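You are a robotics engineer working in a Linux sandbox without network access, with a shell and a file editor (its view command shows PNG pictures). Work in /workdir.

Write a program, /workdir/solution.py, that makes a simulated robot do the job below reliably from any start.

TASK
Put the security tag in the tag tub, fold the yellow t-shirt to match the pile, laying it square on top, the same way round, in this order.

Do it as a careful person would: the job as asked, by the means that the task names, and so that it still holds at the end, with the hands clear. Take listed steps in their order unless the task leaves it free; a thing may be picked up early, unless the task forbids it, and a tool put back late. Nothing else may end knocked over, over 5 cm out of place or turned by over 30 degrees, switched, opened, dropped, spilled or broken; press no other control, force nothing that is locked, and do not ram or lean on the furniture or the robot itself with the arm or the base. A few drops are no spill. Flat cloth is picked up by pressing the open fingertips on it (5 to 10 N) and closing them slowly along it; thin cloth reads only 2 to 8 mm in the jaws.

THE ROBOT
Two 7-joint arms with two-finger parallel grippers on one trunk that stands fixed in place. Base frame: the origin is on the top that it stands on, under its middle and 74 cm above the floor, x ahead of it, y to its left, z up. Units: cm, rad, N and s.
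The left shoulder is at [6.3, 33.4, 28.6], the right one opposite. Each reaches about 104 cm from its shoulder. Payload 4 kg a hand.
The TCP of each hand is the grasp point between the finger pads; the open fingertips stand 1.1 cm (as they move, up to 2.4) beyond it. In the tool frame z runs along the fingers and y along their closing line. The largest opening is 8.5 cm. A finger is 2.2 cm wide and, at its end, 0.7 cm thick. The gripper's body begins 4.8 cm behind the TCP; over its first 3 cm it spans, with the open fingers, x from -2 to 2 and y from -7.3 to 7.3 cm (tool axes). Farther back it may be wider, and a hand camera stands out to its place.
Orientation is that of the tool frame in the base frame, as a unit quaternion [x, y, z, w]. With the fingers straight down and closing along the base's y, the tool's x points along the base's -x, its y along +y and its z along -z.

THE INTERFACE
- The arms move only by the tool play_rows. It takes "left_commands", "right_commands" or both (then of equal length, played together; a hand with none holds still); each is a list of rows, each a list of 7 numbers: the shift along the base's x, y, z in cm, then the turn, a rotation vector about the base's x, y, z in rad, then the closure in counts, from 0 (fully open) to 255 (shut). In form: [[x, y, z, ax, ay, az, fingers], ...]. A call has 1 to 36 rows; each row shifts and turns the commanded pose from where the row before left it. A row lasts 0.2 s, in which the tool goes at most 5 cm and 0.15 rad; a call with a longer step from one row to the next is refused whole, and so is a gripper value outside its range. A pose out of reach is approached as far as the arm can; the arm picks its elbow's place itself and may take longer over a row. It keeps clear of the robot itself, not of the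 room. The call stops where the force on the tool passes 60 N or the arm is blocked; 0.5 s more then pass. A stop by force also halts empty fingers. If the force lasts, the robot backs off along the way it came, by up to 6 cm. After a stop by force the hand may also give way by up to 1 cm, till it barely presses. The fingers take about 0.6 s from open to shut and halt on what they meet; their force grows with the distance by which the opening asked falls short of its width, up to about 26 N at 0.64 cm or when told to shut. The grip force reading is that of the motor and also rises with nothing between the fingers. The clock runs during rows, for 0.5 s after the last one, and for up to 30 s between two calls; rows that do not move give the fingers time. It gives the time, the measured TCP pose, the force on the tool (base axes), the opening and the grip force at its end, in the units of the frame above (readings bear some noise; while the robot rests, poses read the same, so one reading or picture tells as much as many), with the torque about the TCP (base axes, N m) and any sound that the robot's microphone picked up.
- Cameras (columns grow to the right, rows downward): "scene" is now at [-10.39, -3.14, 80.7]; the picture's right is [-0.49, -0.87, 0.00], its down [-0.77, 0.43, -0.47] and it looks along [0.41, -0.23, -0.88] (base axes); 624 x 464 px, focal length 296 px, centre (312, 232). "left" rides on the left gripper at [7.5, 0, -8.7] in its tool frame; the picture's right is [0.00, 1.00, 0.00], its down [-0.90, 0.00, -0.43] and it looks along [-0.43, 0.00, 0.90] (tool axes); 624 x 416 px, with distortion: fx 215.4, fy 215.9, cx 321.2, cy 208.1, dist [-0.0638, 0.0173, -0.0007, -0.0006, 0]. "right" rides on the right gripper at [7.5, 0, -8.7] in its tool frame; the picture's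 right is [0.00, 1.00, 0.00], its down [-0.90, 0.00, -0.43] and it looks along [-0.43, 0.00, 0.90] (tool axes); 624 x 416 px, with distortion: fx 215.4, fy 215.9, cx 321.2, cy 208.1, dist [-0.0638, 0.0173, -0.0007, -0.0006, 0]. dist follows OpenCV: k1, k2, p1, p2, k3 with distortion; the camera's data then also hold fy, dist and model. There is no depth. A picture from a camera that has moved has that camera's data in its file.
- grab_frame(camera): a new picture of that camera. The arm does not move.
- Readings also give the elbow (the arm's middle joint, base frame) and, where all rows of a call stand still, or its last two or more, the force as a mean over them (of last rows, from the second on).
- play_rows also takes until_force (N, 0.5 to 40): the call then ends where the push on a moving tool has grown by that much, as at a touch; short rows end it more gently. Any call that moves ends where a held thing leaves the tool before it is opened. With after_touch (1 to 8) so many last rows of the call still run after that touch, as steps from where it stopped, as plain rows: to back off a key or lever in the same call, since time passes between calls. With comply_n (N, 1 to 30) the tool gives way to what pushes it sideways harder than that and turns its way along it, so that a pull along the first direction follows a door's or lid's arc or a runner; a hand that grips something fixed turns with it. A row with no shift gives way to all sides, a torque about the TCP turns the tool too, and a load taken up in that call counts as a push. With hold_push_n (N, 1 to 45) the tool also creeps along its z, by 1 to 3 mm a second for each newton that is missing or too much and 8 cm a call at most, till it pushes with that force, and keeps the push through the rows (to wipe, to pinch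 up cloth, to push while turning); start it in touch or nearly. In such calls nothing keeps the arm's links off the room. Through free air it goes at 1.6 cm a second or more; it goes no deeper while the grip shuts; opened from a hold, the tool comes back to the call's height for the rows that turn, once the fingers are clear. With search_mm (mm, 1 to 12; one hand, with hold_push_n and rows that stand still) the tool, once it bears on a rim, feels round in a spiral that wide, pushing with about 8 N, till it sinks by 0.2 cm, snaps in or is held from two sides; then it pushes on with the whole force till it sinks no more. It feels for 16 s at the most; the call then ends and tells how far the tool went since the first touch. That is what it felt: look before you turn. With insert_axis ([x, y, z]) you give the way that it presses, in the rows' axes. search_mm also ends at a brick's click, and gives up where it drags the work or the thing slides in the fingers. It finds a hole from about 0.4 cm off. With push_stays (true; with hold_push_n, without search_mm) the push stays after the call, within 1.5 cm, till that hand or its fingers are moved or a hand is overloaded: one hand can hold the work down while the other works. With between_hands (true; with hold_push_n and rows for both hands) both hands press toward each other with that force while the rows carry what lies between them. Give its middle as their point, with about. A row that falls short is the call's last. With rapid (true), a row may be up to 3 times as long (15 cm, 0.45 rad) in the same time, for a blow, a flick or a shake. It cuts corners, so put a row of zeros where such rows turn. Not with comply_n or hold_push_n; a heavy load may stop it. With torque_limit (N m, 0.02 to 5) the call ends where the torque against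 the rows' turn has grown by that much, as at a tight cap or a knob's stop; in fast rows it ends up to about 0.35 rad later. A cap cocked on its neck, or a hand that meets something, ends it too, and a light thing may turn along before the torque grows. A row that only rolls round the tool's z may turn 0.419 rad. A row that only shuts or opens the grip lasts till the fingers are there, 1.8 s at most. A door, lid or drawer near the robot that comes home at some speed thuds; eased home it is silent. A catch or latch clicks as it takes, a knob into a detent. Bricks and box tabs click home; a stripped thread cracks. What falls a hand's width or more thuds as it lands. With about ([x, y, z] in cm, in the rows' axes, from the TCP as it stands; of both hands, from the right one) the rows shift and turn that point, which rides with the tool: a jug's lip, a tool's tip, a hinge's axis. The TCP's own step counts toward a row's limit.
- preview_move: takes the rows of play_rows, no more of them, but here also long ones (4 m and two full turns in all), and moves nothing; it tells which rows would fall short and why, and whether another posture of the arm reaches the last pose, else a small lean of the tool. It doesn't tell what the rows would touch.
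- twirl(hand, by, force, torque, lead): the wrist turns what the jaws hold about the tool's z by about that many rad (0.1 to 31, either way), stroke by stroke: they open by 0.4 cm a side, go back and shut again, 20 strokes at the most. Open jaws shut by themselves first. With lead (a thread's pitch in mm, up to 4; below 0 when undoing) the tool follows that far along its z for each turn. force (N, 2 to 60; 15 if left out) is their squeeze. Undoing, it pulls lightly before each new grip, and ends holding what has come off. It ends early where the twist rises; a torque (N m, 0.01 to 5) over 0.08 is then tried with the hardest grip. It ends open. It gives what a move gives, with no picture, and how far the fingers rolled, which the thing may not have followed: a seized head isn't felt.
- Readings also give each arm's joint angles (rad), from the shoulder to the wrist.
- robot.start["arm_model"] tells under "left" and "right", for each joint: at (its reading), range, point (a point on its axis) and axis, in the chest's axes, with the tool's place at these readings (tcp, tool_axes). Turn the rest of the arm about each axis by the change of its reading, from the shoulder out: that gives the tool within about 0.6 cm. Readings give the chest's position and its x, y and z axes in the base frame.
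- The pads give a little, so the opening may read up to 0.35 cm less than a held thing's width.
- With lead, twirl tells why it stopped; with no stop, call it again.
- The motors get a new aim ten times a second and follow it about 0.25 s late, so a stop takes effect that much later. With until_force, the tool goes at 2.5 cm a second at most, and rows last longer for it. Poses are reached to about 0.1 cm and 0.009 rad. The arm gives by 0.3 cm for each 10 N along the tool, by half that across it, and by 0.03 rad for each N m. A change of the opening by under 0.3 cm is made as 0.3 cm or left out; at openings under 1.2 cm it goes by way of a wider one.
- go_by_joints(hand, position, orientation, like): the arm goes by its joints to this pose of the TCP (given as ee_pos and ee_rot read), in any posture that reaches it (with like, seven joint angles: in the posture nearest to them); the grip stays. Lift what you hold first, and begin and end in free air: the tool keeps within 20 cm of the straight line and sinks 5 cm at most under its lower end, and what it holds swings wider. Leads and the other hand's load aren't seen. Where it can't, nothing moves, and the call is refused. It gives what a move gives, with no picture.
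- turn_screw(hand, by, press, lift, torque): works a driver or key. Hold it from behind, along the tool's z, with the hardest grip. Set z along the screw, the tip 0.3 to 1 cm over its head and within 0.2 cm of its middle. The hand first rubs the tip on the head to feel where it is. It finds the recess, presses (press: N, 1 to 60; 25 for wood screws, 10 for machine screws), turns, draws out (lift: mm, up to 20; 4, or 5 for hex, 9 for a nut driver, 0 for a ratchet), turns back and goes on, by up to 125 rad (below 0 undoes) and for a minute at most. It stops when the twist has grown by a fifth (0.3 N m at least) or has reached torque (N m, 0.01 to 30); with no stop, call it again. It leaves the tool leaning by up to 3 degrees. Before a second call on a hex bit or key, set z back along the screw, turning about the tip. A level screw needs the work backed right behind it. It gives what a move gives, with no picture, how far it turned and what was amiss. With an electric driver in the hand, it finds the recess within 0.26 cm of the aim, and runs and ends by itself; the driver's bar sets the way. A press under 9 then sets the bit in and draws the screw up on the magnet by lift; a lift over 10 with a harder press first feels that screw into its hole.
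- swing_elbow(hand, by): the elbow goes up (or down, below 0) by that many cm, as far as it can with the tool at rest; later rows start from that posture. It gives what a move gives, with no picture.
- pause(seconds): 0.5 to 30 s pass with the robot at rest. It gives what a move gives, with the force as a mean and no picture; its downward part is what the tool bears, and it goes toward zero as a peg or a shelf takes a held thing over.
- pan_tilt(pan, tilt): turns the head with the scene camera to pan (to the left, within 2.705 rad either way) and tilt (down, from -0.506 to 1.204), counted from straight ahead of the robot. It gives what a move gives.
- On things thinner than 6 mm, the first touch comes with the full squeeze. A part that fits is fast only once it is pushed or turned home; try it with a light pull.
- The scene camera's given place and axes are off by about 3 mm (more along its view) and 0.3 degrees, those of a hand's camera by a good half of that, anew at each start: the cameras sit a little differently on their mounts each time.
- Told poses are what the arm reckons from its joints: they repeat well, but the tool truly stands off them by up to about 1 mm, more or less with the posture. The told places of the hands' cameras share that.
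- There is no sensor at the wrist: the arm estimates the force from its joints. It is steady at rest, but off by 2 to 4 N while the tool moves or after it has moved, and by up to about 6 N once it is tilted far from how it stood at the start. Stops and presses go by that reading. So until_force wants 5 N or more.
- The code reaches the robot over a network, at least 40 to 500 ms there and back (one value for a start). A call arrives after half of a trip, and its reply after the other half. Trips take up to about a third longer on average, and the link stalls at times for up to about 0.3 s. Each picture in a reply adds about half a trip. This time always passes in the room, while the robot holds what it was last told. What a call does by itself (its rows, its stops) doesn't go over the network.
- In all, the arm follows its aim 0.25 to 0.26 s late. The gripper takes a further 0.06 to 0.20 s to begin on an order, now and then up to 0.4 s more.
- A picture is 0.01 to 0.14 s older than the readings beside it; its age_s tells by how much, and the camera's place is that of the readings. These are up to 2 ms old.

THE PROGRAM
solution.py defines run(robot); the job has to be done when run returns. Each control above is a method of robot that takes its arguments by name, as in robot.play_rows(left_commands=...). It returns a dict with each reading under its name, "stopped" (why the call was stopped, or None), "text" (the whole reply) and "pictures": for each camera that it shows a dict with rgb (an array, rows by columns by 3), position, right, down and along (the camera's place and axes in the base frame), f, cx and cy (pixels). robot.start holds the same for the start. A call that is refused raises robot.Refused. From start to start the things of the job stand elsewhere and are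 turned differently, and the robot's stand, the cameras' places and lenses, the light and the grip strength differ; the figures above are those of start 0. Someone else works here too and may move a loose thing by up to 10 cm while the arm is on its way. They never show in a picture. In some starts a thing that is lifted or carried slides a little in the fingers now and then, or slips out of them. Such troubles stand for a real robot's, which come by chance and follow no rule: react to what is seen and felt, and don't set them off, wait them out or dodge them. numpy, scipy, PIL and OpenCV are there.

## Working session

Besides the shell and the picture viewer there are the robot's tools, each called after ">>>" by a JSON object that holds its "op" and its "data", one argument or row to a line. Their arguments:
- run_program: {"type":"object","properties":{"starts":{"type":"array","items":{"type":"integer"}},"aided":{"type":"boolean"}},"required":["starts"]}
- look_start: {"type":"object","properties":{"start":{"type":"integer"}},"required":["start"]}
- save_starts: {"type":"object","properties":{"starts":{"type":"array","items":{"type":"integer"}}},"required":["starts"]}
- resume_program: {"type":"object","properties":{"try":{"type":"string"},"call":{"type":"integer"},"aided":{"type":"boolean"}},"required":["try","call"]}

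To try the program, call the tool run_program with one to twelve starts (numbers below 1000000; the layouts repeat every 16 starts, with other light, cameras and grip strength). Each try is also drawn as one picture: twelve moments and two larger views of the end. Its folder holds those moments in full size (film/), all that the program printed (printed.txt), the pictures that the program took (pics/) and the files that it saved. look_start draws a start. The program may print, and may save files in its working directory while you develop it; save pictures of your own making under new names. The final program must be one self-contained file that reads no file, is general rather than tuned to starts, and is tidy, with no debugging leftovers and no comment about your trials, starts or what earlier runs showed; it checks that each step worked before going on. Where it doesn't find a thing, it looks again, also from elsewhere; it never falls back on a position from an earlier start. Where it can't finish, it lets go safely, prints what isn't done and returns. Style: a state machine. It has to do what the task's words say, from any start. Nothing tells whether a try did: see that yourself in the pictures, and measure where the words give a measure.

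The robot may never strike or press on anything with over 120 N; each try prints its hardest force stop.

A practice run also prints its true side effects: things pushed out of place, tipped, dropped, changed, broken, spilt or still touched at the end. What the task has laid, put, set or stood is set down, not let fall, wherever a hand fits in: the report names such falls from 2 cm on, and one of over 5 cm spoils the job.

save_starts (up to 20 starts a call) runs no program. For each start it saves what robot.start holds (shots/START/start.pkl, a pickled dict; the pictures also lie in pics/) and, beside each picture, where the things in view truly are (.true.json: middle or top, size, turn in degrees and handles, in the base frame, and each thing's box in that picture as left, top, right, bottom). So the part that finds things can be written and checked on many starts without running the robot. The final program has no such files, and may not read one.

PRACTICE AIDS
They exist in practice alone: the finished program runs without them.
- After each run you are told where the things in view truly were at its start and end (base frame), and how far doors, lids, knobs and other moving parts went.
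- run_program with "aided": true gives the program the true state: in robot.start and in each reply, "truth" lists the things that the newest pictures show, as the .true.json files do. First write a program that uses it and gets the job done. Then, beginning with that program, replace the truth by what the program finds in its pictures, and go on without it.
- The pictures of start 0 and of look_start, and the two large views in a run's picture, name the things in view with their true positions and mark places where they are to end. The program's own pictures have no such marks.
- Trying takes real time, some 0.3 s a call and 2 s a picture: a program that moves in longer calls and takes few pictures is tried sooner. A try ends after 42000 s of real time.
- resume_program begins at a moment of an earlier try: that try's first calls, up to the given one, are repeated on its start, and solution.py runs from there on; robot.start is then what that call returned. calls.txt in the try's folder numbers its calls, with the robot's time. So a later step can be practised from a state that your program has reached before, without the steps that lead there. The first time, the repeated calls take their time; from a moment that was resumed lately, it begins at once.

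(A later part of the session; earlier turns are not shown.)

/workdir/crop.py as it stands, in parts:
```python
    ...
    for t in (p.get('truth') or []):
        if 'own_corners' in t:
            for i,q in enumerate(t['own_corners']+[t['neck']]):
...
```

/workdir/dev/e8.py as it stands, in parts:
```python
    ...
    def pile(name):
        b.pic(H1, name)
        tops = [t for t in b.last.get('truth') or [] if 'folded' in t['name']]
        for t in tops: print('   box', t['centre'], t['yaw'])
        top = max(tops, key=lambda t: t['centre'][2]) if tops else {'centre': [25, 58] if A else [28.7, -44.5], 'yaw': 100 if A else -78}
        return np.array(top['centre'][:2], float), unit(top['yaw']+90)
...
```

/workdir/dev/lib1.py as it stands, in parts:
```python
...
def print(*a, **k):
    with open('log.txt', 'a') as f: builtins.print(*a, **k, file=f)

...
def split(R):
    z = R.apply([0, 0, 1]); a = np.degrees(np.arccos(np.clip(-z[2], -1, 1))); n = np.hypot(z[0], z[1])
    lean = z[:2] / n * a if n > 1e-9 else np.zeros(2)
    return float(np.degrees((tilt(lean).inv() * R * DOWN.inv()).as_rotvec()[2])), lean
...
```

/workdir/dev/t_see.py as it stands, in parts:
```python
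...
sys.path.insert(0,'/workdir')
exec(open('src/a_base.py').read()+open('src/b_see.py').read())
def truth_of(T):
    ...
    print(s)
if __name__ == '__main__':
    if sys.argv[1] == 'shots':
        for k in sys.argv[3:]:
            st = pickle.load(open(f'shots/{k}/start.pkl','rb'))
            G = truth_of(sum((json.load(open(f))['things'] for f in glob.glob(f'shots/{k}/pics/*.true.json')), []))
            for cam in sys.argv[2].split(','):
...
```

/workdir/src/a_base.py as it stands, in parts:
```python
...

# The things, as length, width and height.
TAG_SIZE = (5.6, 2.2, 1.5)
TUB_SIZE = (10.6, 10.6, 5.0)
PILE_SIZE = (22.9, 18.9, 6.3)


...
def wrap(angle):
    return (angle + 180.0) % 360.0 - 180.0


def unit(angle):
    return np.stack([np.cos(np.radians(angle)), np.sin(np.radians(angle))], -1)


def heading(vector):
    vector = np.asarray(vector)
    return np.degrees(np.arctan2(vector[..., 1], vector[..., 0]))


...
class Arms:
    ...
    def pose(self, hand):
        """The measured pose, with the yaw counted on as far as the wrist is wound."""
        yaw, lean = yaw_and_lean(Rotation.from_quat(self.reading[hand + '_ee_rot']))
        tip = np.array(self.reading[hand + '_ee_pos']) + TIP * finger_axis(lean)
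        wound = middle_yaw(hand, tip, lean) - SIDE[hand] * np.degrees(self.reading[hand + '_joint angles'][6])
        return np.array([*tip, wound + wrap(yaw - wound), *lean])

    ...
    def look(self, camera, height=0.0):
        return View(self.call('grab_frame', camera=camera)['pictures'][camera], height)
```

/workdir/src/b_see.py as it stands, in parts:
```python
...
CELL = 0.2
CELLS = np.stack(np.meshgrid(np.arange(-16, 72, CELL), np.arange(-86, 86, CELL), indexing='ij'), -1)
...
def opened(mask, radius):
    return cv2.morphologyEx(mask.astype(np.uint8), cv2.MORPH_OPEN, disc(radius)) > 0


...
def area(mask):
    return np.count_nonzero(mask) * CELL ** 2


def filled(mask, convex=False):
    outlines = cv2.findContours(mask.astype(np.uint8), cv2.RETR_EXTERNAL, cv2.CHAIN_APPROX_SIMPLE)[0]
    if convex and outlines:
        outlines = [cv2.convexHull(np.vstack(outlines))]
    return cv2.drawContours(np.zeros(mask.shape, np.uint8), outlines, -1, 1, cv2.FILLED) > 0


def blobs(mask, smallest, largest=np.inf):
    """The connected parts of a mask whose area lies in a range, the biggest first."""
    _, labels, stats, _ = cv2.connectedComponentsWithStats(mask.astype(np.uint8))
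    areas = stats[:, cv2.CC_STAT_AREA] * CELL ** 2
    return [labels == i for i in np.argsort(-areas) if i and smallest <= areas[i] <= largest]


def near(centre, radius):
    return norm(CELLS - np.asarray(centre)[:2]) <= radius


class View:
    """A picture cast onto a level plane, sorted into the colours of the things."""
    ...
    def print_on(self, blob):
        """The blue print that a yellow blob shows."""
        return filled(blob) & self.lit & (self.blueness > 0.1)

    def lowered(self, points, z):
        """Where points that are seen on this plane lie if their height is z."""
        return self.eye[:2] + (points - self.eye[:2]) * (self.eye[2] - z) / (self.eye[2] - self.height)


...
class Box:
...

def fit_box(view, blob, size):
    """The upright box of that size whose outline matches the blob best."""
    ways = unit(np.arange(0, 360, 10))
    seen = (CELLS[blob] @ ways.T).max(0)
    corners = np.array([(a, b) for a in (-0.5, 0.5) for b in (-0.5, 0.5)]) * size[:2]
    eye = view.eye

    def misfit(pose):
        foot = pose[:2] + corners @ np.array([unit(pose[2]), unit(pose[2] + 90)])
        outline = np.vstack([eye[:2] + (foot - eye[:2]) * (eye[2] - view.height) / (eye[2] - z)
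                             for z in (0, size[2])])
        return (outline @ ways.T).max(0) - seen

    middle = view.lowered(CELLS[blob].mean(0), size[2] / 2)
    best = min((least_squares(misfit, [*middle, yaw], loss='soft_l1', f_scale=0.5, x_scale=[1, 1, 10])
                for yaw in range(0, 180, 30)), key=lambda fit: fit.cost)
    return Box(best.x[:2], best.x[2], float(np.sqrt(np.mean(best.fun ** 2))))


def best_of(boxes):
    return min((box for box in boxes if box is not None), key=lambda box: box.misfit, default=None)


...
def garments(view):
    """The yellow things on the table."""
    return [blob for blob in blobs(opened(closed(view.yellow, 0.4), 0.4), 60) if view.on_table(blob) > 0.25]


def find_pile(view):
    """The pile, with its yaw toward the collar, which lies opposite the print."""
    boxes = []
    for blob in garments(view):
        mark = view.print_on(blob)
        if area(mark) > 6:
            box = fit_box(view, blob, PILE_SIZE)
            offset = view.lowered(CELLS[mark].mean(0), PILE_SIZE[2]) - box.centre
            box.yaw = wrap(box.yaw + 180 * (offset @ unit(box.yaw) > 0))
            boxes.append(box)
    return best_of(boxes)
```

View /workdir/v/m.png

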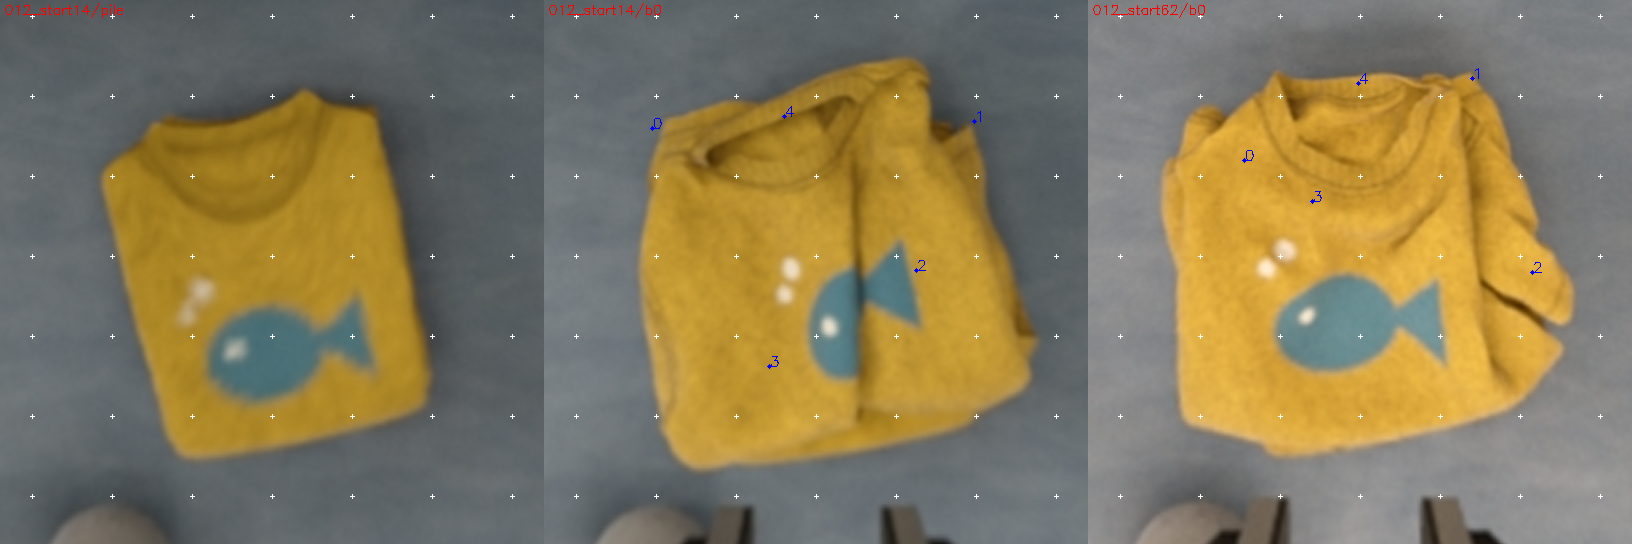

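```bash
cd /workdir; python - <<'EOF'
import re
a=open('src/a_base.py').read()
a=a.replace('''# The things, as length, width and height.
TAG_SIZE = (5.6, 2.2, 1.5)
TUB_SIZE = (10.6, 10.6, 5.0)
PILE_SIZE = (22.9, 18.9, 6.3)
''','''# The things: the corners of one half of the outline, along and across, and the height.
TAG_SHAPE = ([(-2.7, 1.0), (2.7, 1.0)], 1.5)
TUB_SHAPE = ([(-5.4, 4.6), (-4.6, 5.4), (4.6, 5.4), (5.4, 4.6)], 5.0)
PILE_SHAPE = ([(-10.3, 7.4), (-9.4, 8.3), (8.6, 8.5), (10.9, 4.9)], 6.3)
PILE_LENGTH, PILE_WIDTH, PILE_TOP = 21.0, 17.0, PILE_SHAPE[1]
''')
open('src/a_base.py','w').write(a)
b=open('src/b_see.py').read()
i=b.index('def fit_box'); j=b.index('def best_of')
b=b[:i]+'''def fit_box(view, blob, shape, yaws=range(0, 180, 30)):
    """The place at which an upright thing of that shape gives the outline of the blob."""
    half, height = shape
    corners = np.vstack([half, np.array(half) * (1, -1)])
    ways = unit(np.arange(0, 360, 10))
    seen = (CELLS[blob] @ ways.T).max(0)
    eye = view.eye

    def misfit(pose):
        foot = pose[:2] + corners @ np.array([unit(pose[2]), unit(pose[2] + 90)])
        outline = np.vstack([eye[:2] + (foot - eye[:2]) * (eye[2] - view.height) / (eye[2] - z)
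                             for z in (0, height)])
        return (outline @ ways.T).max(0) - seen

    middle = view.lowered(CELLS[blob].mean(0), height / 2)
    best = min((least_squares(misfit, [*middle, yaw], loss='soft_l1', f_scale=0.5, x_scale=[1, 1, 10])
                for yaw in yaws), key=lambda fit: fit.cost)
    return Box(best.x[:2], wrap(best.x[2]), float(np.sqrt(np.mean(best.fun ** 2))))


'''+b[j:]
b=b.replace('TUB_SIZE','TUB_SHAPE').replace('TAG_SIZE','TAG_SHAPE')
i=b.index('def find_pile')
b=b[:i]+'''def find_pile(view):
    """The pile, with its yaw toward the collar, which lies opposite the print."""
    boxes = []
    for blob in garments(view):
        mark = view.print_on(blob)
        if area(mark) > 6:
            box = fit_box(view, blob, PILE_SHAPE)
            away = box.centre - view.lowered(CELLS[mark].mean(0), PILE_TOP)
            boxes.append(fit_box(view, blob, PILE_SHAPE, heading(away) + np.array([-20, 0, 20])))
    return best_of(boxes)


def find_shirt(view, pile):
    """The biggest yellow thing on the table other than the pile."""
    around = near(pile.centre, 7.0)
    return next((filled(blob) for blob in garments(view) if not blob[around].any()), None)


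def find_ends(shirt):
    """The narrow ends that stick out of a heap, the longest first, each as (tip, heading inward)."""
    core = opened(shirt, 4.4)
    depth = cv2.distanceTransform((~core).astype(np.uint8), cv2.DIST_L2, 5) * CELL
    ends = []
    for lobe in blobs(shirt & (depth > 0.5), 1.5):
        points, longest = CELLS[lobe], depth[lobe].max()
        outer = points[depth[lobe] > 0.6 * longest].mean(0)
        inward = heading(CELLS[shirt & near(outer, 6.0)].mean(0) - outer)
        behind = np.percentile((points - outer) @ unit(inward), 2)
        ends.append((longest * np.sqrt(area(lobe)), outer + behind * unit(inward), inward))
    return [end[1:] for end in sorted(ends, key=lambda end: -end[0])]


'''
open('src/b_see.py','w').write(b)
EOF
cat > dev/t_heap.py <<'EOF'
import sys; sys.argv=[sys.argv[0]]+sys.argv[1:]
exec(open('dev/t_see.py').read().split("if __name__")[0])
ims=[]
def one(name, p, T):
    G = truth_of(T); sh = next(t for t in T if 'own_corners' in t); own = np.array(sh['own_corners'])[:, :2]
    a = heading(own[2]-own[0]); p1, inw = own[2]+2.43*unit(a-12.4), a+156.8
    v = View(p, 0.5); s = find_shirt(v, Box(np.array(G['pile']['centre'][:2]) if 'pile' in G else np.array([0,80.]), 0, 0))
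    if s is None: print(name, 'no shirt'); return
    E = find_ends(s); c = np.array(sh['centre'][:2])
    i,j = int((c[0]+16)/CELL), int((c[1]+86)/CELL)
    im = np.clip(v.rgb*1.2,0,255).astype(np.uint8)[:,:,::-1].copy()
    px = lambda q: (int((q[1]+86)/CELL), int((q[0]+16)/CELL))
    for k,(t,d) in enumerate(E): cv2.line(im, px(t), px(t+3*unit(d)), (0,0,255) if k==0 else (255,255,255), 1)
    cv2.circle(im, px(p1), 2, (255,0,0), -1)
    im = cv2.resize(im[max(i-95,0):i+95, j-95:j+95][::-1,::-1], (228,228)); cv2.putText(im,name,(4,14),0,0.45,(0,0,255),1); ims.append(im)
    if not E: print(name,'none'); return
    t,d = E[0]; e = t+1.3*unit(d)-p1
    print(name.ljust(12), 'along %.1f across %.1f dir %.0f inw %.0f n=%d area %.0f' % (e@unit(inw), e@unit(inw+90), wrap(d-inw), inw % 360, len(E), area(s)))
for k in sys.argv[1:]:
    if k.isdigit():
        st = pickle.load(open(f'shots/{k}/start.pkl','rb'))
        one(k, st['pictures']['scene'], sum((json.load(open(f))['things'] for f in glob.glob(f'shots/{k}/pics/*.true.json')), []))
    else:
        p = pickle.load(open(k,'rb')); one(k[9:-4], p, p['truth'])
while len(ims)%8: ims.append(ims[0]*0)
cv2.imwrite('v/m.png',np.vstack([np.hstack(ims[i:i+8]) for i in range(0,len(ims),8)]))
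EOF
python dev/t_see.py runs/006_*/pile.pkl runs/012_start1{2,4,08,10}/pile.pkl | cut -c1-24,90-; python dev/t_heap.py $(seq 0 15) 28 29 30 44 45 46 60 61 62 76 runs/006_*/shirt.pkl
```

```text
006_start1/pile        || pile  -0.1   0.7     1 m0.22   
006_start10/pile       || pile   0.2  -0.1     1 m0.39   
006_start13/pile       || pile  -0.5   0.3    -0 m0.26   
006_start2/pile        || pile   0.3   0.2     1 m0.28   
006_start4/pile        || pile  -0.5  -0.4     2 m0.47   
006_start6/pile        || pile   0.6   0.4     3 m0.36   
012_start12/pile       || pile   0.5   0.3     1 m0.32   
012_start14/pile       || pile   0.3  -0.4     1 m0.27   
012_start108/pile      || pile   0.6   0.2     2 m0.26   
012_start110/pile      || pile   0.0  -0.1     1 m0.19   
0 none
1            along 0.6 across -0.2 dir -19 inw 45 n=1 area 321
2            along 0.5 across -0.6 dir -28 inw 229 n=1 area 312
3            along 0.5 across -0.4 dir -27 inw 236 n=1 area 308
4            along 0.1 across -0.2 dir -24 inw 249 n=1 area 316
5            along -0.2 across -0.1 dir -16 inw 83 n=1 area 326
6            along 1.0 across -0.3 dir -20 inw 47 n=1 area 320
7            along 1.5 across -0.7 dir -16 inw 74 n=1 area 316
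8            along 0.3 across -0.5 dir -17 inw 68 n=1 area 320
9            along 0.2 across -0.1 dir -26 inw 241 n=1 area 307
10           along 0.5 across -0.3 dir -17 inw 42 n=1 area 338
11           along -0.4 across -0.9 dir -24 inw 256 n=1 area 309
12           along 0.0 across -0.5 dir -15 inw 79 n=1 area 336
13           along 0.6 across -0.9 dir -17 inw 83 n=1 area 322
14           along 41.5 across 16.1 dir 146 inw 240 n=2 area 351
15           along 0.3 across -0.2 dir -19 inw 56 n=1 area 326
28           along 0.2 across -0.6 dir -17 inw 79 n=1 area 322
29           along 0.5 across -1.3 dir -15 inw 83 n=1 area 327
30           along 48.2 across 17.7 dir 179 inw 240 n=2 area 369
44           along 0.5 across -1.4 dir -16 inw 79 n=1 area 335
45           along 1.1 across -0.2 dir -15 inw 83 n=1 area 323
46           along 41.9 across 15.8 dir 138 inw 240 n=2 area 344
60           along 1.1 across -0.1 dir -15 inw 79 n=1 area 326
61           along 0.8 across -0.2 dir -17 inw 83 n=1 area 334
62           along 40.0 across 15.4 dir 125 inw 240 n=2 area 323
76           along 0.3 across -0.4 dir -14 inw 79 n=1 area 330
start1/shirt along -0.1 across -0.1 dir -30 inw 45 n=1 area 346
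start10/shirt along -0.3 across -0.2 dir -29 inw 42 n=1 area 349
start13/shirt along 0.1 across -0.3 dir -26 inw 83 n=1 area 344
start2/shirt along 0.5 across -0.3 dir -18 inw 229 n=1 area 348
start4/shirt along 0.4 across -0.3 dir -17 inw 249 n=1 area 344
start6/shirt along 1.0 across -6.0 dir 18 inw 47 n=3 area 318
```

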